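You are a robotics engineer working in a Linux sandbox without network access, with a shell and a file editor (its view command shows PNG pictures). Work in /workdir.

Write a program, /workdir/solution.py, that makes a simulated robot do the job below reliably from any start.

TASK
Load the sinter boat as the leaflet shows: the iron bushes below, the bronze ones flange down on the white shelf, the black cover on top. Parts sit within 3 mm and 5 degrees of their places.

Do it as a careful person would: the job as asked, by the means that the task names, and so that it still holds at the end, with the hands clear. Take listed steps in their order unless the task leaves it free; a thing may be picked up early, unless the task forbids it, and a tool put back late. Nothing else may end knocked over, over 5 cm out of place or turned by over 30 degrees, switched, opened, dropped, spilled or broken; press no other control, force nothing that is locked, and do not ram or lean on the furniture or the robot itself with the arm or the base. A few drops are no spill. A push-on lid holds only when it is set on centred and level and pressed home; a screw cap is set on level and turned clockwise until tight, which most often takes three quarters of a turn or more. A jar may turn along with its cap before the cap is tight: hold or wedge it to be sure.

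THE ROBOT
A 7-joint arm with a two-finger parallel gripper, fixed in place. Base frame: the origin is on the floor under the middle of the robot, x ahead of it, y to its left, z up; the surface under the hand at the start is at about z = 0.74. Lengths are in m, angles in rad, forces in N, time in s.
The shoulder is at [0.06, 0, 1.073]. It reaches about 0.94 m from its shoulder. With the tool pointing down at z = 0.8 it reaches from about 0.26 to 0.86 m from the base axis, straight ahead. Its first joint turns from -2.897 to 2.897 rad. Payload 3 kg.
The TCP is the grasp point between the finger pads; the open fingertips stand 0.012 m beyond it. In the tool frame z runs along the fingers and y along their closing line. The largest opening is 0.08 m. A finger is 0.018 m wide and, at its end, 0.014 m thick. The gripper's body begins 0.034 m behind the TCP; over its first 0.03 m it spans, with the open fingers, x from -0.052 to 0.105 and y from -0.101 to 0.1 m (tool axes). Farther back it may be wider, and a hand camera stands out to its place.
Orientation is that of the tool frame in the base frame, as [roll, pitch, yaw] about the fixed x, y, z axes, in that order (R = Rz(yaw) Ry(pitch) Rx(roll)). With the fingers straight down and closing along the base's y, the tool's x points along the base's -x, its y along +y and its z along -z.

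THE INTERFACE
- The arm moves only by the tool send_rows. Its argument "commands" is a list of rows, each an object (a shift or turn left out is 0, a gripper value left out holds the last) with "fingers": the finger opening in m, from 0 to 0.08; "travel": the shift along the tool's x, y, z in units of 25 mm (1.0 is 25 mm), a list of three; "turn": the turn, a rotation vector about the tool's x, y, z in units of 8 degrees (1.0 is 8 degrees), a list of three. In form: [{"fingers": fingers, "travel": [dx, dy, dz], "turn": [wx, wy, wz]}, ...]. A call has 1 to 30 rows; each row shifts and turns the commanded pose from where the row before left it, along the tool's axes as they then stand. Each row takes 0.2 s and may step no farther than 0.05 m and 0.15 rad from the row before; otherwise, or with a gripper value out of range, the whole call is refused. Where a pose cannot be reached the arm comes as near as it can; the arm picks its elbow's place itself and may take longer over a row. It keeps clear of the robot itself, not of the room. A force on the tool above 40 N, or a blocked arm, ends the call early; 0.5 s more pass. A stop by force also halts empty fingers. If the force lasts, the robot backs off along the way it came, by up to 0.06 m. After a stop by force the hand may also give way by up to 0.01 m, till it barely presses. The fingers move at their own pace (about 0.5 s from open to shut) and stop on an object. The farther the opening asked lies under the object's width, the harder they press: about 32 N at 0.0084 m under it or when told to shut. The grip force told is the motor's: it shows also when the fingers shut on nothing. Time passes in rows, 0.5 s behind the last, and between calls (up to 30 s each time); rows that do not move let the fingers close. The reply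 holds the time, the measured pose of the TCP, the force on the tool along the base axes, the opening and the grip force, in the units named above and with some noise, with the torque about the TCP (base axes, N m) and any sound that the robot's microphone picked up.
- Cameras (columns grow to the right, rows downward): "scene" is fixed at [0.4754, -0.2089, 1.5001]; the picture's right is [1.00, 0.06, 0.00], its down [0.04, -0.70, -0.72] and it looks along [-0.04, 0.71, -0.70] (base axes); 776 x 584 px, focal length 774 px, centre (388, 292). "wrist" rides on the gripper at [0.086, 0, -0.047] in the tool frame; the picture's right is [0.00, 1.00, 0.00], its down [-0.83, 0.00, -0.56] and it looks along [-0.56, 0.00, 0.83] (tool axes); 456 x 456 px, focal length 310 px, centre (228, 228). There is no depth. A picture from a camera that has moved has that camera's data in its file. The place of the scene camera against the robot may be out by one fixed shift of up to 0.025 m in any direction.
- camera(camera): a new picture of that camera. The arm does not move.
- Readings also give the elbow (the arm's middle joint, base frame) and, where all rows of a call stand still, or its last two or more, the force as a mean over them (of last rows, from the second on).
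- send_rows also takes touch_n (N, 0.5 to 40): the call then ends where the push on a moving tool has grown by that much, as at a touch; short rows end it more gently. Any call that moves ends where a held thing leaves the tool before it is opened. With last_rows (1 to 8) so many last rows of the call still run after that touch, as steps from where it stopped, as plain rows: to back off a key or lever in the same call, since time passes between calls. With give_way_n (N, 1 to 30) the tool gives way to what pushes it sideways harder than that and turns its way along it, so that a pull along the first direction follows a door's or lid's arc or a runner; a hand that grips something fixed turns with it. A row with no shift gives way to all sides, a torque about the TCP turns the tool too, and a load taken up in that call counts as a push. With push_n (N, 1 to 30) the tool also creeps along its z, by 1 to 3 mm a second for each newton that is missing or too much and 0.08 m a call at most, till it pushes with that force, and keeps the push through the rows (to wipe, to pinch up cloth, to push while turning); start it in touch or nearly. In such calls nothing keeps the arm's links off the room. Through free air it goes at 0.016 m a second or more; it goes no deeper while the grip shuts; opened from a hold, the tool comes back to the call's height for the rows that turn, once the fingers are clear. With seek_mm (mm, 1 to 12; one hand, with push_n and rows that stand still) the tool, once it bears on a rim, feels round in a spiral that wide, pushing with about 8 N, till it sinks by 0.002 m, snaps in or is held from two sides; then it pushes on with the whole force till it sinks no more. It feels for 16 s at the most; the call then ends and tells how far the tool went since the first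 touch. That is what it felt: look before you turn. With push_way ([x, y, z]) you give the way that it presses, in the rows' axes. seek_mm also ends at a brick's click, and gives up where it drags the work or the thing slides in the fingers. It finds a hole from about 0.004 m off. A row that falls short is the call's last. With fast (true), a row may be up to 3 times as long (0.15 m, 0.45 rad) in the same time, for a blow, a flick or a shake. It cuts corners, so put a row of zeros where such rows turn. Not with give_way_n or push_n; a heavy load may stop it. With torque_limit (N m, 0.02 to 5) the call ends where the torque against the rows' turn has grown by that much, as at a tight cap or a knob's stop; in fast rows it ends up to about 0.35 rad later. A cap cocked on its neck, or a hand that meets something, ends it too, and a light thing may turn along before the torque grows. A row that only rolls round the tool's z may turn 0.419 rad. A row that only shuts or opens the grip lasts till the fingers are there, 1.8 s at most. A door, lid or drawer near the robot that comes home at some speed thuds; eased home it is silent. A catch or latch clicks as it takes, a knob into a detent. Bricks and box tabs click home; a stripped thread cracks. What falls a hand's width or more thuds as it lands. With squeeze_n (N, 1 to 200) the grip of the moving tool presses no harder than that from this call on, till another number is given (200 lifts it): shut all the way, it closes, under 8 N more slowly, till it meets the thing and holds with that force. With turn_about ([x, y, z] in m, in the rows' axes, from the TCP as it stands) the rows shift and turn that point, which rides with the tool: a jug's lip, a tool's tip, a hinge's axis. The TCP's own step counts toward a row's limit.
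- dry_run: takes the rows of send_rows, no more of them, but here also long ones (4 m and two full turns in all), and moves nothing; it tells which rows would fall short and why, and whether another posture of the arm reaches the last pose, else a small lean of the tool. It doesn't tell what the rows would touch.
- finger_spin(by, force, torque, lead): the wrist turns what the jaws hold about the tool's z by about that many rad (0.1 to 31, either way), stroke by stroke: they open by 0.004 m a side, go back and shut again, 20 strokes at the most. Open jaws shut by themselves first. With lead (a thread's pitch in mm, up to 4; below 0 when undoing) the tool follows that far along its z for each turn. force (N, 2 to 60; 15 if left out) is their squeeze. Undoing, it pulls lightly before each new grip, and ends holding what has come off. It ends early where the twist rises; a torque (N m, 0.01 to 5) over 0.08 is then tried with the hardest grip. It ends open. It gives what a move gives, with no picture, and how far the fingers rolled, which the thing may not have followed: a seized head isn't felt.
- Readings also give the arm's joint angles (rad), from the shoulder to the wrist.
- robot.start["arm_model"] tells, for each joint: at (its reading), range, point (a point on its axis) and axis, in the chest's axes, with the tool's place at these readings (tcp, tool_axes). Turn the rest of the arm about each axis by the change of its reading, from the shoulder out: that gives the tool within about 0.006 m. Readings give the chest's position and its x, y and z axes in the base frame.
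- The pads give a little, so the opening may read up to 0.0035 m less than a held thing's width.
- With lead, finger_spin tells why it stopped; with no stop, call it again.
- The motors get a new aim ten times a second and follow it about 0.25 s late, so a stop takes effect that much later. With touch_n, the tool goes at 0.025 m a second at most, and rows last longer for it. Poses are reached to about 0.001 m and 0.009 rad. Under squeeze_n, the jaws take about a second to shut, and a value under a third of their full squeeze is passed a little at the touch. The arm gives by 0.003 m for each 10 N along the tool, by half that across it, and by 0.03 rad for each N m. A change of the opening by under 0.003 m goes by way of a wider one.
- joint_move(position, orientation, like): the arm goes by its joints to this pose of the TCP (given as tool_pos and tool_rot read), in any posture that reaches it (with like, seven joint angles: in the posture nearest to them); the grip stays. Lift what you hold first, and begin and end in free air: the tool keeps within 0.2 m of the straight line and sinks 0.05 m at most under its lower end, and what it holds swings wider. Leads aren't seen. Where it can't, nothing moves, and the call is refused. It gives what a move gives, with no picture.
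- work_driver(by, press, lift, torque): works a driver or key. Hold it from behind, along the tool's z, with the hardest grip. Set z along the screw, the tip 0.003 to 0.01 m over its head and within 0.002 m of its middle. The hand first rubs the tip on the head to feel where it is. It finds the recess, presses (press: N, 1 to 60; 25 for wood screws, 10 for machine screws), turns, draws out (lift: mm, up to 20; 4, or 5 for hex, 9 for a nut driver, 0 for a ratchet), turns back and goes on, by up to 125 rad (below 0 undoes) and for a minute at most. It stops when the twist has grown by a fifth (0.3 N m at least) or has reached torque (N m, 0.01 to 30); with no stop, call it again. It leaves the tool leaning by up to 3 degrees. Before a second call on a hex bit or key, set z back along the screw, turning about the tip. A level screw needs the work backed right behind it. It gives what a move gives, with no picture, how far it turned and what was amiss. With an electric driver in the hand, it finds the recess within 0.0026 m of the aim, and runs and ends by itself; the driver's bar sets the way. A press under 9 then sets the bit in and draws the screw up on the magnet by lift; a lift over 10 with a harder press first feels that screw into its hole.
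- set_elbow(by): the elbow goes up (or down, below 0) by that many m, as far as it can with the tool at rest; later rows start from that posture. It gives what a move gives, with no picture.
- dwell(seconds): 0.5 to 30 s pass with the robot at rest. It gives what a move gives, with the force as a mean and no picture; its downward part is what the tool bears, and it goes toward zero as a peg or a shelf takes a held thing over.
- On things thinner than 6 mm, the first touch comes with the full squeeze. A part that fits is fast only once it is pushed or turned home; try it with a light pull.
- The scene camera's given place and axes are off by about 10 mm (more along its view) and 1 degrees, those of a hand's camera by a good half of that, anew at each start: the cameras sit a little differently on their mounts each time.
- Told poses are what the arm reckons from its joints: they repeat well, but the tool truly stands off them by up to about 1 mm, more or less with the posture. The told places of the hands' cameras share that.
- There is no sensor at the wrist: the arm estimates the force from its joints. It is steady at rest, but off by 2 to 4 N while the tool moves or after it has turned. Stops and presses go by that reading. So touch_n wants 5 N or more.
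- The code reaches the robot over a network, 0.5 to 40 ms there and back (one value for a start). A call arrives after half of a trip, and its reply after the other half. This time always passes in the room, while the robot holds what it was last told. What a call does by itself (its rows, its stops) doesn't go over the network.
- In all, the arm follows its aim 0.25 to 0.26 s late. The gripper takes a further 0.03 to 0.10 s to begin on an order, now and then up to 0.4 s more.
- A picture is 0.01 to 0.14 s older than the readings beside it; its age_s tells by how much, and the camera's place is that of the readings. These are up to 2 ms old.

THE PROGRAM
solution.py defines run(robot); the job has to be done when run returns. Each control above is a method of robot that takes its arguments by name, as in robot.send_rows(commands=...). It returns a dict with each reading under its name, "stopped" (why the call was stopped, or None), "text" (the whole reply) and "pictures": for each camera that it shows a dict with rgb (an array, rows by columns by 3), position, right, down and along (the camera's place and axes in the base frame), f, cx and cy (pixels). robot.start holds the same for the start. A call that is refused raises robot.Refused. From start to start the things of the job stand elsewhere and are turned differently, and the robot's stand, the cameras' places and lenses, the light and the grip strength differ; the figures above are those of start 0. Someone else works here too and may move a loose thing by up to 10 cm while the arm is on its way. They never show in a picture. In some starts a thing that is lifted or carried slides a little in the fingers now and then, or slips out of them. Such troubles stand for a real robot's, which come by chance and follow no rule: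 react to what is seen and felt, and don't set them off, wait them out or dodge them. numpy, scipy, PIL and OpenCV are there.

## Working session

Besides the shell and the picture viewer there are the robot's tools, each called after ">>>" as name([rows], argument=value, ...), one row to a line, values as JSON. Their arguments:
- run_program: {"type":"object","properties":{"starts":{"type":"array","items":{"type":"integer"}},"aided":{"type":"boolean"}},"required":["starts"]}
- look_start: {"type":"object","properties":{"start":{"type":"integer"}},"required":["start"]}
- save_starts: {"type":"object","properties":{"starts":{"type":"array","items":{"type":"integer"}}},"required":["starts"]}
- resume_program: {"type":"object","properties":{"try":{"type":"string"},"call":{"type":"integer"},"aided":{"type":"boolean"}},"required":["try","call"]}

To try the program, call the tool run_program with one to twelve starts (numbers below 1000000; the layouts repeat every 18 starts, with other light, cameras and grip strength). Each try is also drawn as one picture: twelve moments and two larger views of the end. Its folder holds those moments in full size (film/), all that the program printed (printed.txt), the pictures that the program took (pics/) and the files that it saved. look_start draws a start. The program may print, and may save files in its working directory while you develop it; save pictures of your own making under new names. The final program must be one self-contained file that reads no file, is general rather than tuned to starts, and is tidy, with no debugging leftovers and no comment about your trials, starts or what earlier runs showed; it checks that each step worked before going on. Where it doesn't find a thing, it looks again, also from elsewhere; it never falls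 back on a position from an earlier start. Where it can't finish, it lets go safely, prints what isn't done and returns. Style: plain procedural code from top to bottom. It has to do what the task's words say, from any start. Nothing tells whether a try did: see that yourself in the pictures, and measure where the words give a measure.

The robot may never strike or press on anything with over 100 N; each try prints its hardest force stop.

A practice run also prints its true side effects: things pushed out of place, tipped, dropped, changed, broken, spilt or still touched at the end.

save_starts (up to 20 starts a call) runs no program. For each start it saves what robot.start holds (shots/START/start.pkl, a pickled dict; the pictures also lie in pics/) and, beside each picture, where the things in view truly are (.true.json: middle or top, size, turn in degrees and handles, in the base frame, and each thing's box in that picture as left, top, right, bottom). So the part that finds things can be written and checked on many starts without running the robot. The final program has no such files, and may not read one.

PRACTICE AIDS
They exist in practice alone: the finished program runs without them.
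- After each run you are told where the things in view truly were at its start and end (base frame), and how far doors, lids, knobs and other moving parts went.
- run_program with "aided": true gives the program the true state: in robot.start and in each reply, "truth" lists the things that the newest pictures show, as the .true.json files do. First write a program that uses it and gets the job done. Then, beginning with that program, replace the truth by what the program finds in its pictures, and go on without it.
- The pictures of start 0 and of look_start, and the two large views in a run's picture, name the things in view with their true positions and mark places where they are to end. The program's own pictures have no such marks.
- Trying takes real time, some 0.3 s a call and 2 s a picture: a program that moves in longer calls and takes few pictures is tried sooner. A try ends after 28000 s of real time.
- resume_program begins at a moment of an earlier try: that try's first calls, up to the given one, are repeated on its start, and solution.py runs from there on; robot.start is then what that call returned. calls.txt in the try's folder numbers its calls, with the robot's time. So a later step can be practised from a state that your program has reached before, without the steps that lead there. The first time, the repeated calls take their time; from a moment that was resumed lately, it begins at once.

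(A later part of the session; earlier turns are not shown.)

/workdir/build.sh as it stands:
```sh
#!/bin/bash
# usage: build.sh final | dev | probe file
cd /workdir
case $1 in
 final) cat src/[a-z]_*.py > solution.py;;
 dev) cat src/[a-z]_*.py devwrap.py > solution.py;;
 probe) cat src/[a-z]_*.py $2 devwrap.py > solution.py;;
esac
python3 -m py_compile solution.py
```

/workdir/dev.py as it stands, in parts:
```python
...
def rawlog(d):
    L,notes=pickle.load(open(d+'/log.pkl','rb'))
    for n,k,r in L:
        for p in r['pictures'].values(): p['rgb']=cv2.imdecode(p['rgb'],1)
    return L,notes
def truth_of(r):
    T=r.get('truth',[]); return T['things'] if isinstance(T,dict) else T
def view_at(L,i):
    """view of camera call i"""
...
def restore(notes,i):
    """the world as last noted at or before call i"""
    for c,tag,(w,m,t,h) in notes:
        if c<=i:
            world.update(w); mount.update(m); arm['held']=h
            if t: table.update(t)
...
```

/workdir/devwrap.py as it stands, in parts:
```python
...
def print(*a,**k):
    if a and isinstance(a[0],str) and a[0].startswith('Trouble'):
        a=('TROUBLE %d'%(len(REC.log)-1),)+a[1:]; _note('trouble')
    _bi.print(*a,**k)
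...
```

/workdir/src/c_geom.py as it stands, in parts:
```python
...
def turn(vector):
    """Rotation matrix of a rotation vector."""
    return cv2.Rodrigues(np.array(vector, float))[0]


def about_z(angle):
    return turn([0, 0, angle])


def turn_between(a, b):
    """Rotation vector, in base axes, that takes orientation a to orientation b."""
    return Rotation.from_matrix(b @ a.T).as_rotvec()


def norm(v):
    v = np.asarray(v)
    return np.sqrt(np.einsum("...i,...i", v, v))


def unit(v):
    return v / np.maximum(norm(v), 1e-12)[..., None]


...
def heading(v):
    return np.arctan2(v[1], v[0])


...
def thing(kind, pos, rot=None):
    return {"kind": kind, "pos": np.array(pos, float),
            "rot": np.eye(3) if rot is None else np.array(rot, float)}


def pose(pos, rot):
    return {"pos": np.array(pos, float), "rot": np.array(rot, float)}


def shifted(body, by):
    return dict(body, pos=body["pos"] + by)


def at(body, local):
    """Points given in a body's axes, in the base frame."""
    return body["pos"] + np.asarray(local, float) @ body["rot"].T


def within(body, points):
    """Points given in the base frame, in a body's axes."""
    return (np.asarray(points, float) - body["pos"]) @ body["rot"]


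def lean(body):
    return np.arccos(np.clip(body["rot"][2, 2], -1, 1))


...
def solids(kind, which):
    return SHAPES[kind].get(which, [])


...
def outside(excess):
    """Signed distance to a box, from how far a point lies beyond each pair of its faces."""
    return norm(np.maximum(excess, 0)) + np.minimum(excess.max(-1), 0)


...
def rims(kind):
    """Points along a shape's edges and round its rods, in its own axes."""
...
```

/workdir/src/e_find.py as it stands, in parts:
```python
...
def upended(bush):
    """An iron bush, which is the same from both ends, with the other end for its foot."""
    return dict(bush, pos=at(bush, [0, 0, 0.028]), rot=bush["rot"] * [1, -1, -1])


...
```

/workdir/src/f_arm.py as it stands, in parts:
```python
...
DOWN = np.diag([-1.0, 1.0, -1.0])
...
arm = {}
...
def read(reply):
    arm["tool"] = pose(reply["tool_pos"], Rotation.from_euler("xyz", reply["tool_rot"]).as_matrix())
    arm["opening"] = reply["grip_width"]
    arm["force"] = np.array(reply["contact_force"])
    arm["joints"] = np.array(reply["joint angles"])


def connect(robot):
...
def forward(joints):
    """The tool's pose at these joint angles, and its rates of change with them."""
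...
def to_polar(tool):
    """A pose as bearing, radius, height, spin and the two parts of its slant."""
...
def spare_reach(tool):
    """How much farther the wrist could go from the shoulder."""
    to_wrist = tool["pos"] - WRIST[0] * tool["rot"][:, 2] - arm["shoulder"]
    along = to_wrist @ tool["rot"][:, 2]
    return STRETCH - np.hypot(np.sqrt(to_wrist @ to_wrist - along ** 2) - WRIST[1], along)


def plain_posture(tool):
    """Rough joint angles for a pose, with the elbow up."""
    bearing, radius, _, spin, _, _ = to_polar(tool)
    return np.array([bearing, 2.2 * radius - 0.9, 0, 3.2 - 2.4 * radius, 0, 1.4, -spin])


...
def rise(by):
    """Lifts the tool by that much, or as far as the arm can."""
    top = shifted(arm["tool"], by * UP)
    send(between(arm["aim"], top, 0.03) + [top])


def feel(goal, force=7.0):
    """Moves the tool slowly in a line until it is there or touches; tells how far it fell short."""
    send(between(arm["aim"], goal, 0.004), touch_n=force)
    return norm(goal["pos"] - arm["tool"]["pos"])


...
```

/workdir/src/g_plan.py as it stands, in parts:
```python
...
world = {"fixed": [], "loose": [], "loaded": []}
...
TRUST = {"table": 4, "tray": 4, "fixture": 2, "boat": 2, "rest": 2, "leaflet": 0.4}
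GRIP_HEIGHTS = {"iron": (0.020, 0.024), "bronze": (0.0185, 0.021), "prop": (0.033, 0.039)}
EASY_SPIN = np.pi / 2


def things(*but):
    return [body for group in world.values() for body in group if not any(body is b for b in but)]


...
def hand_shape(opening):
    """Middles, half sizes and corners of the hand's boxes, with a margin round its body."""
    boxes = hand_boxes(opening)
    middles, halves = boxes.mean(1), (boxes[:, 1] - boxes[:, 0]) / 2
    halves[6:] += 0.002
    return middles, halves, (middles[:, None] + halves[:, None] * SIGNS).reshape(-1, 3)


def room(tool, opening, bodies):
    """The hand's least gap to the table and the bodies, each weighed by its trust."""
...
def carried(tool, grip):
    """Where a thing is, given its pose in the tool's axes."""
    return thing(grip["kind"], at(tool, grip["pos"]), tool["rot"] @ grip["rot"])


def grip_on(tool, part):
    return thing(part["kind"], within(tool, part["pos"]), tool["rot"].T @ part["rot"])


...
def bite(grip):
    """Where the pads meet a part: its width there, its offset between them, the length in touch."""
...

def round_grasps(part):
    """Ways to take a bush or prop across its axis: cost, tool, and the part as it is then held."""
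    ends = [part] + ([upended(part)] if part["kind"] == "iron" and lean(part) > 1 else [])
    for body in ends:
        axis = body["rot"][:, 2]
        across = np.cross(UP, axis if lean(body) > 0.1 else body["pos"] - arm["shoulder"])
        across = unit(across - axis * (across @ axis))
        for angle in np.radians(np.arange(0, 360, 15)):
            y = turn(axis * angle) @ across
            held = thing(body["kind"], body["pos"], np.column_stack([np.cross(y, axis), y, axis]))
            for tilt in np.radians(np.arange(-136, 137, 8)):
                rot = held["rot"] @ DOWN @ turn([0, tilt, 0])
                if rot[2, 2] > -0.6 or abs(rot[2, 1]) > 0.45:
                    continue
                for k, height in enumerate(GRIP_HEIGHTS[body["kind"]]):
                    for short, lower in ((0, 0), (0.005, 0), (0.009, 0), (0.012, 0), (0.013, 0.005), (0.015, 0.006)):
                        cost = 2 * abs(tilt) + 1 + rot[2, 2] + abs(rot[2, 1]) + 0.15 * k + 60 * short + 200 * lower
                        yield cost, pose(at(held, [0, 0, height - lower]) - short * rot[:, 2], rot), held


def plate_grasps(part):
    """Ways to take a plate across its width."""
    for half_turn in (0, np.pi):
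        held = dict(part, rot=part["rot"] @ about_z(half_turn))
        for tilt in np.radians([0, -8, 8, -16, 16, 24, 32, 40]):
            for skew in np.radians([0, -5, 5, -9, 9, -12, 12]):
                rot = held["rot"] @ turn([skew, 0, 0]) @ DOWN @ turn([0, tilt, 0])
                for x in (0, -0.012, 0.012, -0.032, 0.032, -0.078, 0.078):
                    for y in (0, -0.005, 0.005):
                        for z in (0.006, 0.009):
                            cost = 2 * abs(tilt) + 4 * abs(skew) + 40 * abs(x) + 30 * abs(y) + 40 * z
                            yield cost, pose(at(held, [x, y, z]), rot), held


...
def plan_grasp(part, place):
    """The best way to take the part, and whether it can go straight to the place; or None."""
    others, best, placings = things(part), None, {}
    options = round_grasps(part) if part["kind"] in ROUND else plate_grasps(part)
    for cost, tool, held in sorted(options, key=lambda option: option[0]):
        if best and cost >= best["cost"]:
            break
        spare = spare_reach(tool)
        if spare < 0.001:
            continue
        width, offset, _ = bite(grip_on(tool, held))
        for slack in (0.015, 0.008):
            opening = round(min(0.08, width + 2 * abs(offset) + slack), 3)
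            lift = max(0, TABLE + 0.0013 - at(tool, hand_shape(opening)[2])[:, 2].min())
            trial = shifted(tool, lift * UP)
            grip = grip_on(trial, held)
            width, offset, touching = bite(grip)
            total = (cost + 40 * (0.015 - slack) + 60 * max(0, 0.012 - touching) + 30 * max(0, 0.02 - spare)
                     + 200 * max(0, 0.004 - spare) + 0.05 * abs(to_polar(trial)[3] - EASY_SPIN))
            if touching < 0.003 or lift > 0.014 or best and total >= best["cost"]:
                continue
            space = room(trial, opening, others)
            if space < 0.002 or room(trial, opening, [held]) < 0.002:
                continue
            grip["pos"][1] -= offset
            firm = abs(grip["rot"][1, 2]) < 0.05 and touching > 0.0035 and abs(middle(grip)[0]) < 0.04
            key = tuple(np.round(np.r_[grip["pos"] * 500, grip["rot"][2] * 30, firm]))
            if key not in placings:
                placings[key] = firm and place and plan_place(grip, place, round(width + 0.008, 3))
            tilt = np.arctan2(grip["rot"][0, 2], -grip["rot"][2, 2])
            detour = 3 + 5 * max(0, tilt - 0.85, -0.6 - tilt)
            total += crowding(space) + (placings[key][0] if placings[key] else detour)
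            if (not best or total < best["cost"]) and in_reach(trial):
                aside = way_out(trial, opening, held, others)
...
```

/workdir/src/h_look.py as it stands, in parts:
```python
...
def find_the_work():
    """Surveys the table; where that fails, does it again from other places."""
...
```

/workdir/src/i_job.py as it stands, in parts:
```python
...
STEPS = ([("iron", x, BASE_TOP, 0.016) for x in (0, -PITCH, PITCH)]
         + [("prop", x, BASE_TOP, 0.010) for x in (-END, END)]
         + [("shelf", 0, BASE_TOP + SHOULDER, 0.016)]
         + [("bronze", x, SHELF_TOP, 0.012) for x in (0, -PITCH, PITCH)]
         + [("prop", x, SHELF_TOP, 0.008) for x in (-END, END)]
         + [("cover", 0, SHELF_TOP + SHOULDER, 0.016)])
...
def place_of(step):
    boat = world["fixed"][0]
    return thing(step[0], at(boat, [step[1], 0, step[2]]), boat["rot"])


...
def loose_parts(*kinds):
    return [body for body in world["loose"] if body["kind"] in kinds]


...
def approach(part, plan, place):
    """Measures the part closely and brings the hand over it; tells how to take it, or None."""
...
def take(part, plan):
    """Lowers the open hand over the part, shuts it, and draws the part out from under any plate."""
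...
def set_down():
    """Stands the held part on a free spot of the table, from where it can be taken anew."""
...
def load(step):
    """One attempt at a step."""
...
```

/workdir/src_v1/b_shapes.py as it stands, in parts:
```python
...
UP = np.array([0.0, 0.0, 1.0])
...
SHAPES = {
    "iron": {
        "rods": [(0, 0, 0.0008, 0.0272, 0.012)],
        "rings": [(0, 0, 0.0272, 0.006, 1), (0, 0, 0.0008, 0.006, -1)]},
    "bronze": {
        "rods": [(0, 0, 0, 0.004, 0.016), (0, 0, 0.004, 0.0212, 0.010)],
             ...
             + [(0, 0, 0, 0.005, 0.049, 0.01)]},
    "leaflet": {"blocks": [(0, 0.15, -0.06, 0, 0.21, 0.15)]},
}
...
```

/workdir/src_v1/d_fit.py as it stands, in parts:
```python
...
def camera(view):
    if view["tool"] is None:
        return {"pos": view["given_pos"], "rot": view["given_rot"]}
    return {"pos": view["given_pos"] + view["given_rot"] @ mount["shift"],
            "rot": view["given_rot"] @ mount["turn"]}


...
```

```bash
cd /workdir && cat dev.py devwrap.py brief.py events.py t16.py; ls runs | tail -30
```

```text
import pickle,glob,json,sys,time
for f in sorted(glob.glob('/workdir/src/[a-z]_*.py')): exec(compile(open(f).read(),f,'exec'))
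np.set_printoptions(precision=4,suppress=True,linewidth=170)
def toolof(r): return {'pos':np.array(r['tool_pos']),'rot':Rotation.from_euler('xyz',r['tool_rot']).as_matrix()}
def draw(view,bodies,scale=3,crop=None,others=()):
    im=cv2.resize(view['rgb'].astype(np.uint8),None,fx=scale,fy=scale,interpolation=cv2.INTER_CUBIC)
    for b in bodies:
        p,px,n,_=outline(view,b,others)
        for q in px: cv2.circle(im,tuple(int(v*16) for v in (q+0.5)*scale-0.5),14,(255,0,255),-1,cv2.LINE_AA,4)
    if crop is not None:
        c=(project(view,crop[0])*scale).astype(int);s=crop[1]
        im=cv2.copyMakeBorder(im,s,s,s,s,cv2.BORDER_CONSTANT); c=np.clip(c,0,np.array(im.shape[1::-1])-2*s); im=im[c[1]:c[1]+2*s,c[0]:c[0]+2*s]
    return im
def sheet(ims,cols,name='v/a.png'):
    h=max(i.shape[0] for i in ims);w=max(i.shape[1] for i in ims)
    M=np.zeros((h*((len(ims)+cols-1)//cols),w*cols,3),np.uint8)
    for k,i in enumerate(ims): M[k//cols*h:k//cols*h+i.shape[0],k%cols*w:k%cols*w+i.shape[1]]=i
    cv2.imwrite(name,M[...,::-1])
def cost(b,views,others=()):
    c=0;n=0
    for v in views:
        p,px,nn,_=outline(v,b,others)
        if len(p)<8: continue
        o,s=edge_offsets(v,px,nn,2); w=s; c+=(w*np.exp(-0.5*(o/0.5)**2)).sum(); n+=len(p)
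    return c/max(n,1)
def scan(name,vals,fn,consts):
    src=open('/workdir/src/b_shapes.py').read()
    out=[]
    for v in vals:
        s=src
        for a,b in consts.items(): s=s.replace(a,b)
        assert name[0] in s,name
        exec(s.replace(name[0],name[1]%v),globals()); out.append(fn())
    exec(src,globals()); print(name[0],'|',' '.join('%.4f:%.3f'%(v,o) for v,o in zip(vals,out)))
NAMES={'long iron bush':'iron','flanged bronze bush':'bronze','ceramic prop':'prop','ceramic shelf':'shelf','graphite cover':'cover','sinter boat base':'boat','leaflet':'leaflet','bush carrier tray':'tray','plate rest':'rest'}
def load(d):
    L,notes=pickle.load(open(d+'/log.pkl','rb'))
    for n,k,r in L:
        for p in r['pictures'].values(): p['rgb']=cv2.imdecode(p['rgb'],1)
    class R: start=L[0][2]
    connect(R); V=[]; truth=[]
    for i,(n,k,r) in enumerate(L):
        if 'tool_pos' in r: read(r)
        T=r.get('truth',[]); T=T['things'] if isinstance(T,dict) else T
        for t in T:
            if not any(t['name']==u['name'] and norm(np.array(t['centre'])-u['centre'])<0.004 for u in truth): truth.append(t)
        if n=='camera' and 'wrist' in r['pictures']:
            class Q:
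                def camera(s,camera): return r
            arm['robot']=Q(); v=snap(); v['call']=i; V.append(v)
    return L,V,truth,notes
def rawlog(d):
    L,notes=pickle.load(open(d+'/log.pkl','rb'))
    for n,k,r in L:
        for p in r['pictures'].values(): p['rgb']=cv2.imdecode(p['rgb'],1)
    return L,notes
def truth_of(r):
    T=r.get('truth',[]); return T['things'] if isinstance(T,dict) else T
def view_at(L,i):
    """view of camera call i"""
    class R: start=L[0][2]
    if 'robot' not in arm: connect(R)
    for n,k,r in L[:i+1]:
        if 'tool_pos' in r: read(r)
    class Q:
        def camera(s,camera): return L[i][2]
    arm['robot']=Q(); v=snap(); v['call']=i; return v
def restore(notes,i):
    """the world as last noted at or before call i"""
    for c,tag,(w,m,t,h) in notes:
        if c<=i:
            world.update(w); mount.update(m); arm['held']=h
            if t: table.update(t)
def cams(L,a=0,b=9999): return [i for i,(n,k,r) in enumerate(L) if n=='camera' and a<=i<=b]
def calls(L,a=0,b=9999):
    for i,(n,k,r) in enumerate(L):
        if a<=i<=b: print(i,n,len(k.get('commands',[])) or '',{x:y for x,y in k.items() if x not in('commands','camera')} or '',*([r['clock'],r['tool_pos'],r['contact_force'],r['grip_width'],r['stopped'] or ''] if 'tool_pos' in r else []))


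# ---- development wrapper
import pickle as _pk, traceback as _tb, time as _tm
NOTES=[]
class _Rec:
    def __init__(s,r):
        s.r=r; s.start=r.start; s.Refused=r.Refused; s.log=[('start',{},r.start)]; s.clock=0
    def __getattr__(s,n):
        f=getattr(s.r,n)
        def g(**k):
            r=f(**k); s.log.append((n,k,r)); s.clock=r.get('clock',s.clock)
            if n!='camera' and (VERBOSE>1 and len(k)>1 or VERBOSE>2 or VERBOSE and r.get('stopped') and 'touch_n' not in k or VERBOSE and 'seek_mm' in k): print('   #%d'%(len(s.log)-1),n,len(k.get('commands',[])),{a:b for a,b in k.items() if a!='commands'},r.get('clock'),r.get('tool_pos'),r.get('contact_force'),r.get('grip_width'),r.get('stopped'))
            return r
        return g
VERBOSE=globals().get('VERBOSE',1)
def _spy(name,after):
    f=globals()[name]
    def g(*a,**k):
        r=f(*a,**k); after(r,*a); return r
    globals()[name]=g
def _note(tag):
    import copy
    NOTES.append((len(REC.log)-1,tag,copy.deepcopy((world,mount,table if tag=='found' else None,arm['held']))))
def _took(r,part,plan):
    p=to_polar(plan['tool']); g=plan['grip']
    print('#%d t%d %s (%.3f %.3f %.3f) lean %d s%.2f | cost %.1f spin %.1f tilt %d open %d/%.1f%s'%(len(REC.log)-1,REC.clock,part['kind'],*part['pos'],np.degrees(lean(part)),part['score'],plan['cost'],p[3],np.degrees(np.arctan2(g['rot'][0,2],-g['rot'][2,2])),plan['opening']*1000,arm['opening']*1000,'' if plan['direct'] else ' DETOUR')); _note('took')
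def _found(r):
    print('#%d t%d found'%(len(REC.log)-1,REC.clock),' '.join('%s%.2f'%(b['kind'][:2],b.get('score',0)) for b in world['fixed'][2:]+world['loose']),'mount',(1000*mount['shift']).round(1)); _note('found')
_spy('take',_took); _spy('find_the_work',_found)
import builtins as _bi
def print(*a,**k):
    if a and isinstance(a[0],str) and a[0].startswith('Trouble'):
        a=('TROUBLE %d'%(len(REC.log)-1),)+a[1:]; _note('trouble')
    _bi.print(*a,**k)
_cg=check_grip
def check_grip():
    h=arm['held']; v=_cg(); d=1000*(middle(arm['held'])-middle(h))
    if norm(d)>0.3: print('   grip',d,'%.1f'%np.degrees(norm(turn_between(h['rot'],arm['held']['rot']))))
    return v
_lo=lower_over_peg
def lower_over_peg(place,peg):
    n=len(REC.log)
    try: _lo(place,peg)
    finally: print('   seat',1000*(arm['tool']['pos']-tool_for(arm['held'],place)['pos']),'calls',len(REC.log)-n)
_sa=sits_at
def sits_at(body,place):
    r=_sa(body,place)
    if norm(body['pos']-place['pos'])<0.012: print('   seen',1000*(body['pos']-place['pos']),'%.1f'%np.degrees(lean(body)),'%.2f'%body['score'])
    return r
_cf=confirmed
def confirmed(part):
    r=_cf(part); print('   closer #%d'%(len(REC.log)-1),part['kind'],middle(part).round(3).tolist(),'%.2f>%.2f'%(part['score'],r['score'] if r else 0)); return r
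_spy('untwist',lambda r:print('   untwisted #%d'%(len(REC.log)-1),arm['joints']))
_spy('search',lambda r,*a:(_note('searched'),print('   missing',[k for k in COUNT if missing(k)])))

_run=run
def run(robot):
    global REC
    np.set_printoptions(precision=3,suppress=True,linewidth=170)
    REC=_Rec(robot); t=_tm.time()
    try: _run(REC)
    finally:
        print('clock %.0f real %.0f cpu %.0f calls %d'%(REC.clock,_tm.time()-t,_tm.process_time(),len(REC.log)))
        L=[]
        for n,k,r in REC.log:
            r=dict(r); r['pictures']={c:dict(p,rgb=cv2.imencode('.png',p['rgb'])[1]) for c,p in r.get('pictures',{}).items()}
            L.append((n,k,r))
        _pk.dump((L,NOTES),open('log.pkl','wb'))
_run2=run
def run(robot):
    # long output goes to a file, the tool shows only the last line
    import contextlib,io
    buf=io.StringIO()
    try:
        with contextlib.redirect_stdout(buf): _run2(robot)
    finally:
        open('out.txt','w').write(buf.getvalue())
        print('\n'.join(l[:150] for l in buf.getvalue().splitlines() if l.startswith(('TROUBLE','clock','Not done','Done','Giving','The hand')))[-700:])
import sys,re
for d in sys.argv[1:]:
    print(d); line=''
    for l in open(d+'/out.txt'):
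        l=l.rstrip()
        if l.startswith('   miss'): continue
        if l.startswith('   '):
            l=re.sub(r'(-?\d+\.\d+(e-?\d+)?)',lambda m:('%.1f' if abs(float(m[1]))>0.09 and not l.startswith('   seen') or 0 else '%.2f')%float(m[1]),l); l=re.sub(r'\s+',' ',l).replace('[ ','[').replace(' ]',']').replace('0.00','0').replace('-0 ','0 ')
            line+=l
        else:
            if line: print(line)
            line=re.sub(r'\| cost (\S+) spin (\S+) tilt (\S+) open (\S+)',r'c\1 sp\2 t\3 \4',l)
    print(line)
# truth changes of things away from the hand, and slides in the hand (aided logs)
exec(open('dev.py').read())
for d in sys.argv[1:]:
    L,N=pickle.load(open(d+'/log.pkl','rb')); seen=[]; tool=None; last=None
    print(d)
    for i,(n,k,r) in enumerate(L):
        if 'tool_pos' in r: tool=toolof(r); w=r['grip_width']; f=r['grasp_force']; t=r['clock']
        if n not in('camera','start'): continue
        held=None
        for u in truth_of(r):
            c=np.array(u['centre'])
            if f>5 and w>0.01 and norm(c-tool['pos'])<0.025 and u['name'] in NAMES:
                held=(u['name'],within(tool,c)*1000,u['tilt'],i); continue
            if not any(u['name']==s[0] and norm(c-s[1])<0.004 for s in seen):
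                boat=[s[1] for s in seen if s[0]=='sinter boat base']
                if i>38 and not(boat and norm((c-boat[0])[:2])<0.092 and c[2]>0.765 and u['tilt']<3): print('  #%d t%d new'%(i,t),u['name'],c,u['tilt'])
                seen.append((u['name'],c))
        if held and last and held[0]==last[0] and held[3]-last[3]<6 and (norm(held[1]-last[1])>1.8): print('  #%d slide'%i,held[0],(held[1]-last[1]).round(1),last[2],held[2])
        last=held
exec(open('dev.py').read())
L,N=rawlog('runs/016_start15')
v=view_at(L,40); restore(N,251)
part=[b for b in world['loose'] if b['kind']=='prop'][0]; print(part['pos'],[(b['kind'],b['pos'],b['rot'][:,0]) for b in world['fixed']])
others=things(part); n=0
for cost,tool,held in sorted(round_grasps(part),key=lambda o:o[0]):
    spare=spare_reach(tool)
    if spare<0.001: continue
    g=grip_on(tool,held); w,o,t=bite(g); opening=0.03
    if t<0.003: continue
    n+=1
    if n%12==0 and n<300: print('%.2f spare %.3f t %.3f'%(cost,spare,t),{b['kind']:round(float(room(tool,opening,[b])),4) for b in others if b['kind'] in('leaflet','cover')},in_reach(tool),to_polar(tool)[3:].round(2))
print(n)
ims=[view_at(L,i)['rgb'].astype(np.uint8) for i in cams(L,246,262)[:6]]
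sheet(ims,3)
007_start5
007_start6
007_start7
007_start8
008_start6
009_start6
010_start1
010_start12
010_start14
010_start7
011_start12
012_start12
013_start12
014_start0
014_start11
014_start13
014_start2
014_start3
014_start8
015_start11
015_start15
015_start2
015_start3
016_start10
016_start15
016_start16
016_start17
016_start4
016_start5
016_start9
```

>>> look_start(start=15)

```text
clock: 0.0
tool_pos: [0.4198, -0.2432, 1.0357]
tool_rot: [3.141, 0.0, -3.142]
contact_force: [0.0, 0.0, 0.0]
torque: [0.0, 0.0, 0.0]
grip_width: 0.08
grasp_force: 0.1
joint angles: [0.215, -0.417, -0.777, 2.478, -0.346, 0.997, -0.325]
elbow: [-0.0001, -0.0719, 1.3859]
chest position: [0.0002, -0.0, 1.0731]
chest axes: [[1.0, 0.0, 0.0], [0.0, 1.0, 0.0], [0.0, 0.0, 1.0]]
pictures: runs/017_start15/pics/000_scene.png, runs/017_start15/pics/000_wrist.png
```

```bash
cd /workdir && python3 brief.py runs/016_start15 | cut -c1-260; ls shots | head -30; ls shots/15 shots/15/pics; python3 -c "
import json,glob
for f in glob.glob('shots/15/pics/*scene.true.json'):
    T=json.load(open(f)); T=T['things'] if isinstance(T,dict) else T
    for t in T: print(t)
"
```

```text
runs/016_start15
 closer #42 bronze [0.8, 0.2, 0.7] 0.6>0.8
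#42 t99 found le0.79 sh0.76 co0.82 tr0.91 re0.84 pr0.76 pr0.74 pr0.71 pr0.70 br0.77 br0.77 br0.84 ir0.66 ir0.63 ir0.64 mount [-0.7 -0.1 -1.7]
#49 t125 iron (0.691 0.222 0.745) lean 0 s0.79 c0.0 sp1.6 t0 39/23.7 seat [0.9 0.3 -0.6] calls 3 seen [1.15 0.15 0.] 0 0.76
#64 t150 iron (0.566 0.413 0.740) lean 0 s0.75 c0.0 sp1.6 t0 39/23.0 seat [-0.2 -0.3 -0.3] calls 3 seen [-0.07 0.14 0.] 0 0.72
#79 t176 iron (0.374 0.151 0.740) lean 0 s0.67 c0.0 sp1.6 t0 39/23.7 seat [-0.06 -0.1 -0.3] calls 3 seen [0.29 0.17 0.] 0 0.77
#94 t202 prop (0.656 -0.217 0.740) lean 0 s0.78 c0.0 sp1.6 t0 37/21.1 seat [0.5 0.01 -0.2] calls 3 seen [0.86 -0.04 -0] 0 0.79
#109 t230 prop (0.482 -0.393 0.740) lean 0 s0.78 c0.1 sp0.8 t0 37/21.1 seat [0.1 0.5 0.6] calls 3 seen [0.10 0.14 -0.] 0 0.76
#128 t292 shelf (0.490 -0.006 0.740) lean 0 s0.82 c7.4 sp1.7 t0 72/53.8 DETOUR
#143 t328 shelf (0.428 -0.221 0.740) lean 0 s0.79 c0.5 sp3.1 t0 69/53.8 grip [0.08 0.3 -0.5] 0.1 seat [0.3 -0.4 0.8] calls 3 seen [0.29 -0.03 -0.03] 0.10 0.76
#160 t357 bronze (0.572 0.234 0.746) lean 0 s0.83 c0.1 sp1.6 t0 35/19.2 seat [0.9 0.5 -0.5] calls 3 seen [0.83 0.14 -0] 0 0.74
#175 t383 bronze (0.719 -0.031 0.740) lean 0 s0.78 c0.2 sp2.6 t0 35/19.2 seat [0.4 -0.2 -0.7] calls 3 seen [0.55 0.56 -0] 0 0.81
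#190 t412 bronze (0.801 0.250 0.740) lean 0 s0.77 c0.6 sp-0.5 t0 35/18.9 #191 send_rows 30 {} 414.2 [0.8, 0.2, 0.9] [-0.4, -0.4, 1.0] 0 stopped in row 7: the held thing left the tool; the commanded pose is now the measured one
TROUBLE 191 a move stopped: stopped in row 7: the held thing left the tool; the commanded pose is now the measured one
#207 t449 bronze (0.815 0.285 0.740) lean 0 s0.77 c0.8 sp2.4 t7 35/19.2 #208 send_rows 27 {} 451.6 [0.8, 0.3, 0.9] [-0.1, 0, 1.7] 0 stopped in row 7: the held thing left the tool; the commanded pose is now the measured one
TROUBLE 208 a move stopped: stopped in row 7: the held thing left the tool; the commanded pose is now the measured one
#224 t486 bronze (0.814 0.291 0.740) lean 0 s0.77 c0.8 sp2.4 t7 35/18.9 seat [0.2 0 0.01] calls 3 seen [0.30 0.13 -0] 0 0.72
#239 t512 prop (0.521 -0.415 0.740) lean 0 s0.82 c0.0 sp1.6 t0 37/21.1 seat [0.3 0.3 0.2] calls 3 seen [0.34 0.01 -0] 0 0.79
TROUBLE 251 there is no way to take the prop
TROUBLE 264 there is no way to take the prop
TROUBLE 277 there is no way to take the prop
TROUBLE 290 there is no way to take the prop
TROUBLE 303 there is no way to take the prop
TROUBLE 316 there is no way to take the prop
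TROUBLE 329 there is no way to take the prop
TROUBLE 342 there is no way to take the prop
TROUBLE 355 there is no way to take the prop
TROUBLE 368 there is no way to take the prop untwisted #377 [-0.3 -0.2 -0.03 2.1 0 1.2 0.3]
TROUBLE 378 a move stopped: fell short
TROUBLE 393 there is no way to take the prop
Not done: prop, cover
clock 913 real 625 cpu 130 calls 395
0
1
10
1000
11
12
13
14
15
16
17
18
19
2
25
26
3
33
4
5
5003
6
7
8
9
shots/15:
pics
start.pkl

shots/15/pics:
000_scene.json
000_scene.png
000_scene.true.json
000_wrist.json
000_wrist.png
000_wrist.true.json
{'name': 'long iron bush', 'centre': [0.373, 0.15, 0.754], 'size': [0.024, 0.024, 0.028], 'yaw': -5.0, 'tilt': 0, 'foot_top_z': [0.74, 0.768], 'box': [439, 411, 455, 432]}
{'name': 'flanged bronze bush', 'centre': [0.572, 0.233, 0.757], 'size': [0.032, 0.032, 0.022], 'yaw': 147.0, 'tilt': 0, 'foot_top_z': [0.746, 0.768], 'box': [305, 407, 325, 428]}
{'name': 'long iron bush', 'centre': [0.566, 0.412, 0.754], 'size': [0.024, 0.024, 0.028], 'yaw': 139.0, 'tilt': 0, 'foot_top_z': [0.74, 0.768], 'box': [247, 511, 267, 533]}
{'name': 'flanged bronze bush', 'centre': [0.8, 0.249, 0.751], 'size': [0.032, 0.032, 0.022], 'yaw': 9.0, 'tilt': 0, 'foot_top_z': [0.74, 0.762], 'box': [186, 365, 205, 385]}
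{'name': 'long iron bush', 'centre': [0.691, 0.221, 0.76], 'size': [0.024, 0.024, 0.028], 'yaw': 109.0, 'tilt': 0, 'foot_top_z': [0.746, 0.774], 'box': [247, 371, 264, 391]}
{'name': 'flanged bronze bush', 'centre': [0.719, -0.032, 0.751], 'size': [0.032, 0.032, 0.022], 'yaw': 31.0, 'tilt': 0, 'foot_top_z': [0.74, 0.762], 'box': [308, 266, 325, 283]}
{'name': 'ceramic prop', 'centre': [0.481, -0.393, 0.77], 'size': [0.022, 0.022, 0.06], 'yaw': -90.0, 'tilt': 0, 'foot_top_z': [0.74, 0.8], 'box': [487, 174, 500, 199]}
{'name': 'ceramic prop', 'centre': [0.656, -0.218, 0.77], 'size': [0.022, 0.022, 0.06], 'yaw': 169.0, 'tilt': 0, 'foot_top_z': [0.74, 0.8], 'box': [381, 202, 392, 228]}
{'name': 'ceramic prop', 'centre': [0.52, -0.415, 0.77], 'size': [0.022, 0.022, 0.06], 'yaw': -177.0, 'tilt': 0, 'foot_top_z': [0.74, 0.8], 'box': [474, 162, 486, 187]}
{'name': 'ceramic prop', 'centre': [0.907, -0.288, 0.77], 'size': [0.022, 0.022, 0.06], 'yaw': 50.0, 'tilt': 0, 'foot_top_z': [0.74, 0.8], 'box': [293, 149, 305, 173]}
{'name': 'ceramic shelf', 'centre': [0.49, -0.007, 0.75], 'size': [0.21, 0.054, 0.02], 'yaw': -92.0, 'tilt': 0, 'foot_top_z': [0.74, 0.76], 'box': [379, 280, 456, 378]}
{'name': 'graphite cover', 'centre': [0.728, -0.318, 0.758], 'size': [0.21, 0.054, 0.008], 'yaw': -89.0, 'tilt': 0, 'foot_top_z': [0.754, 0.762], 'box': [344, 146, 406, 214]}
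{'name': 'sinter boat base', 'centre': [0.6, -0.035, 0.76], 'size': [0.21, 0.09, 0.032], 'yaw': -90.0, 'tilt': 0, 'foot_top_z': [0.744, 0.776], 'box': [324, 245, 416, 344]}
{'name': 'plate rest', 'centre': [0.683, -0.319, 0.747], 'size': [0.122, 0.15, 0.014], 'yaw': -89.0, 'tilt': 0, 'foot_top_z': [0.74, 0.754], 'box': [373, 167, 437, 218]}
```

View /workdir/runs/017_start15/pics/000_scene.png

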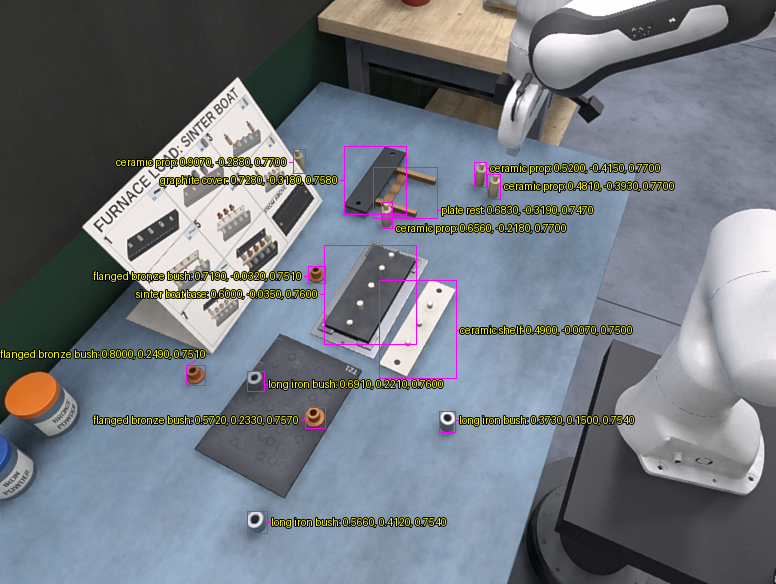

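```bash
cd /workdir && cat > t21.py <<'E'
exec(open('dev.py').read())
L,N=rawlog('runs/016_start15')
v=view_at(L,40); restore(N,251)
part=[b for b in world['loose'] if b['kind']=='prop'][0]; print(part['pos'],[(b['kind'],b['pos'],b['rot'][:,0]) for b in world['fixed']])
print(arm['limits'],arm['rest'])
for i in range(len(L)):
    for t in truth_of(L[i][2]):
        if t['name']=='leaflet': tt=t
try: print(tt)
except: pass
SHAPES['leaflet']={"blocks": [(0, 0.15, -0.004, 0, 0.21, 0.15)]}; rims.cache_clear()
leaf=[b for b in things() if b['kind']=='leaflet']; rest=[b for b in things(part) if b['kind']!='leaflet']
TRUST['leaflet']=1; TRUST['table']=1
def ik(tool,j0):
    low, high = arm["limits"].T + [[0.04], [-0.04]]
    joints=j0; scale = np.array([1, 1, 1, 0.25, 0.25, 0.25]); free = np.array([1, 1, 0.5, 1, 1, 1, 1])
    for _ in range(80):
        now, rates = forward(joints)
        miss = np.r_[tool["pos"] - now["pos"], turn_between(now["rot"], tool["rot"])] * scale
        if norm(miss) < 0.0005: return joints
        rates = rates * scale[:, None] * free
        step = free * (rates.T @ np.linalg.solve(rates @ rates.T + (1e-5 + 0.02 * norm(miss)) * np.eye(6), miss))
        joints = np.clip(joints + step / max(1, 2 * np.abs(step).max()), low, high)
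b=heading(part['pos']-arm['shoulder'])
for roll in (-30,-15,0,15,30):
  for h,short in ((0.035,0.0),(0.038,0.006),(0.053,0.006)):
    res=[]
    for az in range(-40,60,5):
      for tilt in range(28,85,4):
        rot=about_z(b+np.radians(az)+np.pi)@DOWN@turn([0,np.radians(tilt),0])@about_z(np.radians(roll))
        tool=pose(part['pos']+h*UP-short*rot[:,2],rot)
        sp=spare_reach(tool)
        if sp<0.001: continue
        r1=room(tool,0.036,leaf); r2=room(tool,0.036,rest)
        res.append((min(r1,2*r2),az,tilt,r1,r2,sp,tool))
    res.sort(key=lambda r:-r[0])
    for r in res[:2]:
        j=ik(r[6],plain_posture(r[6]))
        print('roll',roll,h,short,'az %d tilt %d leaf %.3f rest %.3f spare %.3f'%r[1:6],to_polar(r[6])[3:].round(2),None if j is None else j.round(2))
E
python3 t21.py
```

```text
[ 0.9081 -0.2858  0.7397] [('boat', array([ 0.6004, -0.0341,  0.744 ]), array([ 0.0011, -1.    ,  0.    ])), ('fixture', array([ 0.6004, -0.0341,  0.74  ]), array([ 0.0011, -1.    ,  0.    ])), ('leaflet', array([ 0.8055, -0.0083,  0.7426]), array([ 0.026 , -0.9997, -0.0004]))]
[[-2.8623  2.8623]
 [-1.7279  1.7279]
 [-2.8623  2.8623]
 [ 0.1047  3.0369]
 [-2.8623  2.8623]
 [-0.576   3.1241]
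 [-3.6477  2.0769]] [ 0.2147 -0.4178 -0.7765  2.4787 -0.3454  0.9971 -0.3245]
{'name': 'leaflet', 'centre': [0.9, -0.007, 0.873], 'size': [0.42, 0.193, 0.265], 'yaw': -88.0, 'tilt': 0, 'foot_top_z': [0.74, 1.005]}
roll -30 0.038 0.006 az -30 tilt 56 leaf -0.001 rest -0.001 spare 0.004 [ 3.14 -0.49 -0.85] [-0.17  1.52 -0.39  0.62 -0.8   0.37 -2.2 ]
roll -30 0.038 0.006 az -25 tilt 56 leaf -0.001 rest -0.001 spare 0.006 [ 3.23 -0.42 -0.88] [-0.17  1.51 -0.44  0.67 -0.74  0.24 -2.26]
roll -30 0.053 0.006 az 35 tilt 52 leaf -0.000 rest 0.019 spare 0.002 [-2.    0.52 -0.74] [-0.46  1.5   0.29  0.57  0.72  0.51  1.25]
roll -30 0.053 0.006 az 35 tilt 56 leaf -0.002 rest 0.014 spare 0.004 [-2.    0.56 -0.8 ] [-0.49  1.49  0.34  0.62  0.83  0.48  1.11]
roll -15 0.038 0.006 az 20 tilt 60 leaf -0.004 rest 0.011 spare 0.007 [ 3.75  0.36 -0.98] None
roll -15 0.038 0.006 az 20 tilt 56 leaf -0.005 rest 0.016 spare 0.007 [ 3.75  0.34 -0.92] None
roll -15 0.053 0.006 az 15 tilt 64 leaf -0.003 rest 0.021 spare 0.010 [ 3.67  0.29 -1.08] None
roll -15 0.053 0.006 az 15 tilt 60 leaf -0.003 rest 0.026 spare 0.011 [ 3.67  0.27 -1.01] None
roll 0 0.038 0.006 az 20 tilt 64 leaf -0.005 rest 0.009 spare 0.007 [ 3.49  0.38 -1.05] None
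roll 0 0.038 0.006 az 20 tilt 60 leaf -0.005 rest 0.014 spare 0.007 [ 3.49  0.36 -0.98] None
roll 0 0.053 0.006 az 15 tilt 64 leaf -0.003 rest 0.024 spare 0.010 [ 3.4   0.29 -1.08] None
roll 0 0.053 0.006 az 15 tilt 60 leaf -0.003 rest 0.029 spare 0.011 [ 3.4   0.27 -1.01] [-0.67  1.63  0.8   0.78 -0.52 -0.04 -3.61]
roll 15 0.038 0.006 az 20 tilt 64 leaf -0.004 rest 0.006 spare 0.007 [ 3.23  0.38 -1.05] None
roll 15 0.038 0.006 az 25 tilt 56 leaf -0.005 rest 0.016 spare 0.006 [ 3.32  0.42 -0.88] None
roll 15 0.053 0.006 az 15 tilt 64 leaf -0.003 rest 0.021 spare 0.010 [ 3.14  0.29 -1.08] [-0.68  1.67  0.91  0.78 -0.37 -0.1  -3.61]
roll 15 0.053 0.006 az 15 tilt 60 leaf -0.004 rest 0.026 spare 0.011 [ 3.14  0.27 -1.01] [-0.64  1.58  0.75  0.82 -0.18 -0.07 -3.61]
roll 30 0.038 0.006 az -30 tilt 56 leaf -0.001 rest -0.001 spare 0.004 [ 2.09 -0.49 -0.85] [-0.18  1.52 -0.39  0.61 -0.79  0.37 -1.15]
roll 30 0.038 0.006 az -25 tilt 56 leaf -0.001 rest -0.001 spare 0.006 [ 2.18 -0.42 -0.88] [-0.17  1.51 -0.44  0.67 -0.74  0.24 -1.21]
roll 30 0.053 0.006 az 35 tilt 68 leaf -0.003 rest 0.000 spare 0.006 [ 3.23  0.68 -0.97] None
roll 30 0.053 0.006 az 15 tilt 64 leaf -0.004 rest 0.005 spare 0.010 [ 2.88  0.29 -1.08] [-0.67  1.64  0.91  0.81 -0.09 -0.12 -3.61]
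```

```bash
cd /workdir && python3 - <<'E'
s=open('t21.py').read()
s=s[:s.index('for roll in')]
s+='''
def dense(kind='leaflet'):
    return np.array([(x,y,z) for x in np.linspace(0.21,0.1,23) for y in np.arange(0,0.3,0.004) for z in (0,-0.004)])
P=at(leaf[0],dense())
def lroom(tool,op):
    m,h,c=hand_shape(op)
    Q=within(tool,P); Q=Q[norm(Q)<0.3]
    return outside(np.abs(Q[:,None]-m)-h).min()
for roll in (-30,-15,0,15,30):
  for h,short in ((0.022,0.006),(0.036,0.006),(0.053,0.006)):
    res=[]
    for az in range(-40,60,5):
      for tilt in range(32,75,6):
        rot=about_z(b+np.radians(az)+np.pi)@DOWN@turn([0,np.radians(tilt),0])@about_z(np.radians(roll))
        side=np.cross(rot[:,2],UP); side=unit(side)
        for off in np.arange(0,0.045,0.003):
            tool=pose(part['pos']+h*UP-short*rot[:,2]+off*side,rot)
            sp=spare_reach(tool)
            if sp<0.001: continue
            if lroom(tool,0.06)<0.003: continue
            r2=room(tool,0.06,rest)
            if r2>0.002: res.append((off,az,tilt,r2,sp,tool))
            break
    res.sort(key=lambda r:r[0]-0.1*r[4])
    for r in res[:2]:
        j=ik(r[5],plain_posture(r[5]))
        print('roll',roll,h,short,'off %.3f az %d tilt %d rest %.3f spare %.3f'%r[:5],to_polar(r[5])[3:].round(2),None if j is None else j.round(2))
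'''
open('t22.py','w').write(s)
E
time python3 t22.py | tail -n +10
```

```text
real	0m48.104s
user	0m48.033s
sys	0m0.171s
```

```bash
cd /workdir && python3 - <<'E'
import re
s=open('src/g_plan.py').read()
a=s.index('def round_grasps'); b=s.index('def plate_grasps')
s=s[:a]+'''def tipped(part, angle):
    """A standing part tipped over the edge of its foot, about its own x."""
    edge = at(part, [0, -np.sign(angle) * solids(part["kind"], "rods")[0][4], 0])
    rot = turn(angle * part["rot"][:, 0])
    return thing(part["kind"], edge + rot @ (part["pos"] - edge), rot @ part["rot"])


def round_holds(part):
    """A bush or prop as it may be held, its y along the closing line; the fingers may tip a tall one."""
    ends = [part] + ([upended(part)] if part["kind"] == "iron" and lean(part) > 1 else [])
    tips = TIPS if part["kind"] == "prop" and lean(part) < 0.1 else TIPS[:1]
    for body in ends:
        axis = body["rot"][:, 2]
        across = np.cross(UP, axis if lean(body) > 0.1 else body["pos"] - arm["shoulder"])
        across = unit(across - axis * (across @ axis))
        for angle in np.radians(np.arange(0, 360, 15)):
            y = turn(axis * angle) @ across
            held = thing(body["kind"], body["pos"], np.column_stack([np.cross(y, axis), y, axis]))
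            if abs(y[2]) < 0.45:
                yield from ((3 * bool(tip) + 4 * abs(tip), tipped(held, tip)) for tip in tips)


def round_grasps(part):
    """Ways to take a bush or prop across its axis: cost, tool, and the part as it is then held."""
    for extra, held in round_holds(part):
        for tilt in np.radians(np.arange(-136, 137, 8)):
            rot = held["rot"] @ DOWN @ turn([0, tilt, 0])
            for k, height in enumerate(GRIP_HEIGHTS[part["kind"]] if rot[2, 2] < -0.6 else ()):
                for short, lower in ((0, 0), (0.005, 0), (0.009, 0), (0.012, 0), (0.013, 0.005), (0.015, 0.006)):
                    cost = extra + 2 * abs(tilt) + 1 + rot[2, 2] + abs(rot[2, 1]) + 0.15 * k + 60 * short + 200 * lower
                    yield cost, pose(at(held, [0, 0, height - lower]) - short * rot[:, 2], rot), held


'''+s[b:]
s=s.replace('EASY_SPIN = np.pi / 2\n','TIPS = np.radians([0, -16, 16, -24, 24, -32, 32])\nEASY_SPIN = np.pi / 2\n')
s=s.replace('width, offset, _ = bite(grip_on(tool, held))','width, offset, _ = bite(grip_on(tool, part))')
s=s.replace('room(trial, opening, [held]) < 0.002','room(trial, opening, [part]) < 0.002')
s=s.replace('''firm = abs(grip["rot"][1, 2]) < 0.05 and touching''','''firm = abs(trial["rot"][:, 1] @ part["rot"][:, 2]) < 0.05 and touching''')
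open('src/g_plan.py','w').write(s)
s=open('src/b_shapes.py').read()
s=s.replace('(0, 0.15, -0.06, 0, 0.21, 0.15)','(0, 0.15, -0.13, 0, 0.21, 0.15)')
open('src/b_shapes.py','w').write(s)
E
cat > t23.py <<'E'
exec(open('dev.py').read())
L,N=rawlog('runs/016_start15')
v=view_at(L,40); restore(N,251)
part=[b for b in world['loose'] if b['kind']=='prop'][0]
t=time.time(); p=plan_grasp(part,place_of(STEPS[10])); print(time.time()-t); print(p)
if p:
    print(to_polar(p['tool']),spare_reach(p['tool']),{b['kind']:round(float(room(p['tool'],p['opening'],[b])),4) for b in things() if b['kind'] in('leaflet','cover','prop')})
    print(np.degrees(lean(carried(p['tool'],p['grip']))))
t=time.time(); p=plan_grasp(shifted(part,[-0.3,-0.1,0]),place_of(STEPS[10])); print(time.time()-t)
E
python3 t23.py
```

```text
6.915193796157837
{'cost': np.float64(9.715469474194364), 'tool': {'pos': array([ 0.8883, -0.2852,  0.7815]), 'rot': array([[-0.063 , -0.8364,  0.5444],
       [-0.9979,  0.0623, -0.0198],
       [-0.0173, -0.5445, -0.8386]])}, 'opening': 0.08, 'width': np.float64(0.022), 'grip': {'kind': 'prop', 'pos': array([0.0001, 0.    , 0.0399]), 'rot': array([[-1.,  0.,  0.],
       [-0.,  1.,  0.],
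       [-0.,  0., -1.]])}, 'direct': False, 'aside': array([0., 0., 0.])}
[-0.3316  0.8758  0.7815  1.8342  0.1676 -0.5512] 0.006887147962616136 {'leaflet': 0.0044, 'cover': 0.0052, 'prop': 0.0052}
33.01035468702468
0.2356700897216797
```

```bash
cd /workdir && cat > p_tip.py <<'E'

def _tr(tag):
    r=arm['robot'].camera(camera='wrist'); T=r.get('truth',[]); T=T['things'] if isinstance(T,dict) else T
    print(tag,arm['tool']['pos'],arm['opening'],arm['force'],arm['joints'].round(2),[(t['centre'],t['tilt']) for t in T if t['name']=='ceramic prop' and norm(np.array(t['centre'])-arm['tool']['pos'])<0.12])
def run(robot):
    connect(robot); find_the_work()
    part=max(loose_parts('prop'),key=lambda b:norm(b['pos'][:2]))
    place=place_of(STEPS[3])
    try:
        plan=approach(part,plan_grasp(part,place),place); print(plan); _tr('hover')
        print(feel(plan['tool'])); _tr('down')
        take(part,plan); _tr('took')
        rise(0.02); _tr('up')
        set_down(); _tr('set')
    except Trouble as t:
        print('Trouble',t); _tr('trouble')
        robot.camera(camera='scene')
E
./build.sh probe p_tip.py
```

```text
(no output)
```

>>> run_program(starts=[15], aided=true)

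```text
start 15: the program ran to its end; ended at 182 s after 65 calls; force stops 0; side effects: none; picture: runs/018_start15/film.png
truly, at the start (base frame, m): long iron bush middle [0.373, 0.15, 0.754], turned -5.0 degrees; flanged bronze bush middle [0.572, 0.233, 0.757], turned 147.0 degrees; long iron bush middle [0.566, 0.412, 0.754], turned 139.0 degrees; flanged bronze bush middle [0.8, 0.249, 0.751], turned 9.0 degrees; long iron bush middle [0.691, 0.221, 0.76], turned 109.0 degrees; flanged bronze bush middle [0.719, -0.032, 0.751], turned 31.0 degrees; ceramic prop middle [0.481, -0.393, 0.77], turned -90.0 degrees; ceramic prop middle [0.656, -0.218, 0.77], turned 169.0 degrees; ceramic prop middle [0.52, -0.415, 0.77], turned -177.0 degrees; ceramic prop middle [0.907, -0.288, 0.77], turned 50.0 degrees; ceramic shelf middle [0.49, -0.007, 0.75], turned -92.0 degrees; graphite cover middle [0.728, -0.318, 0.758], turned -89.0 degrees; sinter boat base middle [0.6, -0.035, 0.76], turned -90.0 degrees; plate rest middle [0.683, -0.319, 0.747], turned -89.0 degrees
truly, at the end (base frame, m): long iron bush middle [0.373, 0.15, 0.754], turned -5.0 degrees; flanged bronze bush middle [0.572, 0.233, 0.757], turned 147.0 degrees; long iron bush middle [0.566, 0.412, 0.754], turned 139.0 degrees; flanged bronze bush middle [0.8, 0.249, 0.751], turned 9.0 degrees; long iron bush middle [0.691, 0.221, 0.76], turned 109.0 degrees; flanged bronze bush middle [0.719, -0.032, 0.751], turned 31.0 degrees; ceramic prop middle [0.481, -0.393, 0.77], turned -90.0 degrees; ceramic prop middle [0.656, -0.218, 0.77], turned 169.0 degrees; ceramic prop middle [0.52, -0.415, 0.77], turned -177.0 degrees; ceramic prop middle [0.478, -0.254, 0.77], turned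 -66.0 degrees; ceramic shelf middle [0.49, -0.007, 0.75], turned -92.0 degrees; graphite cover middle [0.728, -0.318, 0.758], turned -89.0 degrees; plate rest middle [0.683, -0.319, 0.747], turned -89.0 degrees; sinter boat base middle [0.6, -0.035, 0.76], turned -90.0 degrees
clock 182 real 139 cpu 68 calls 66
```

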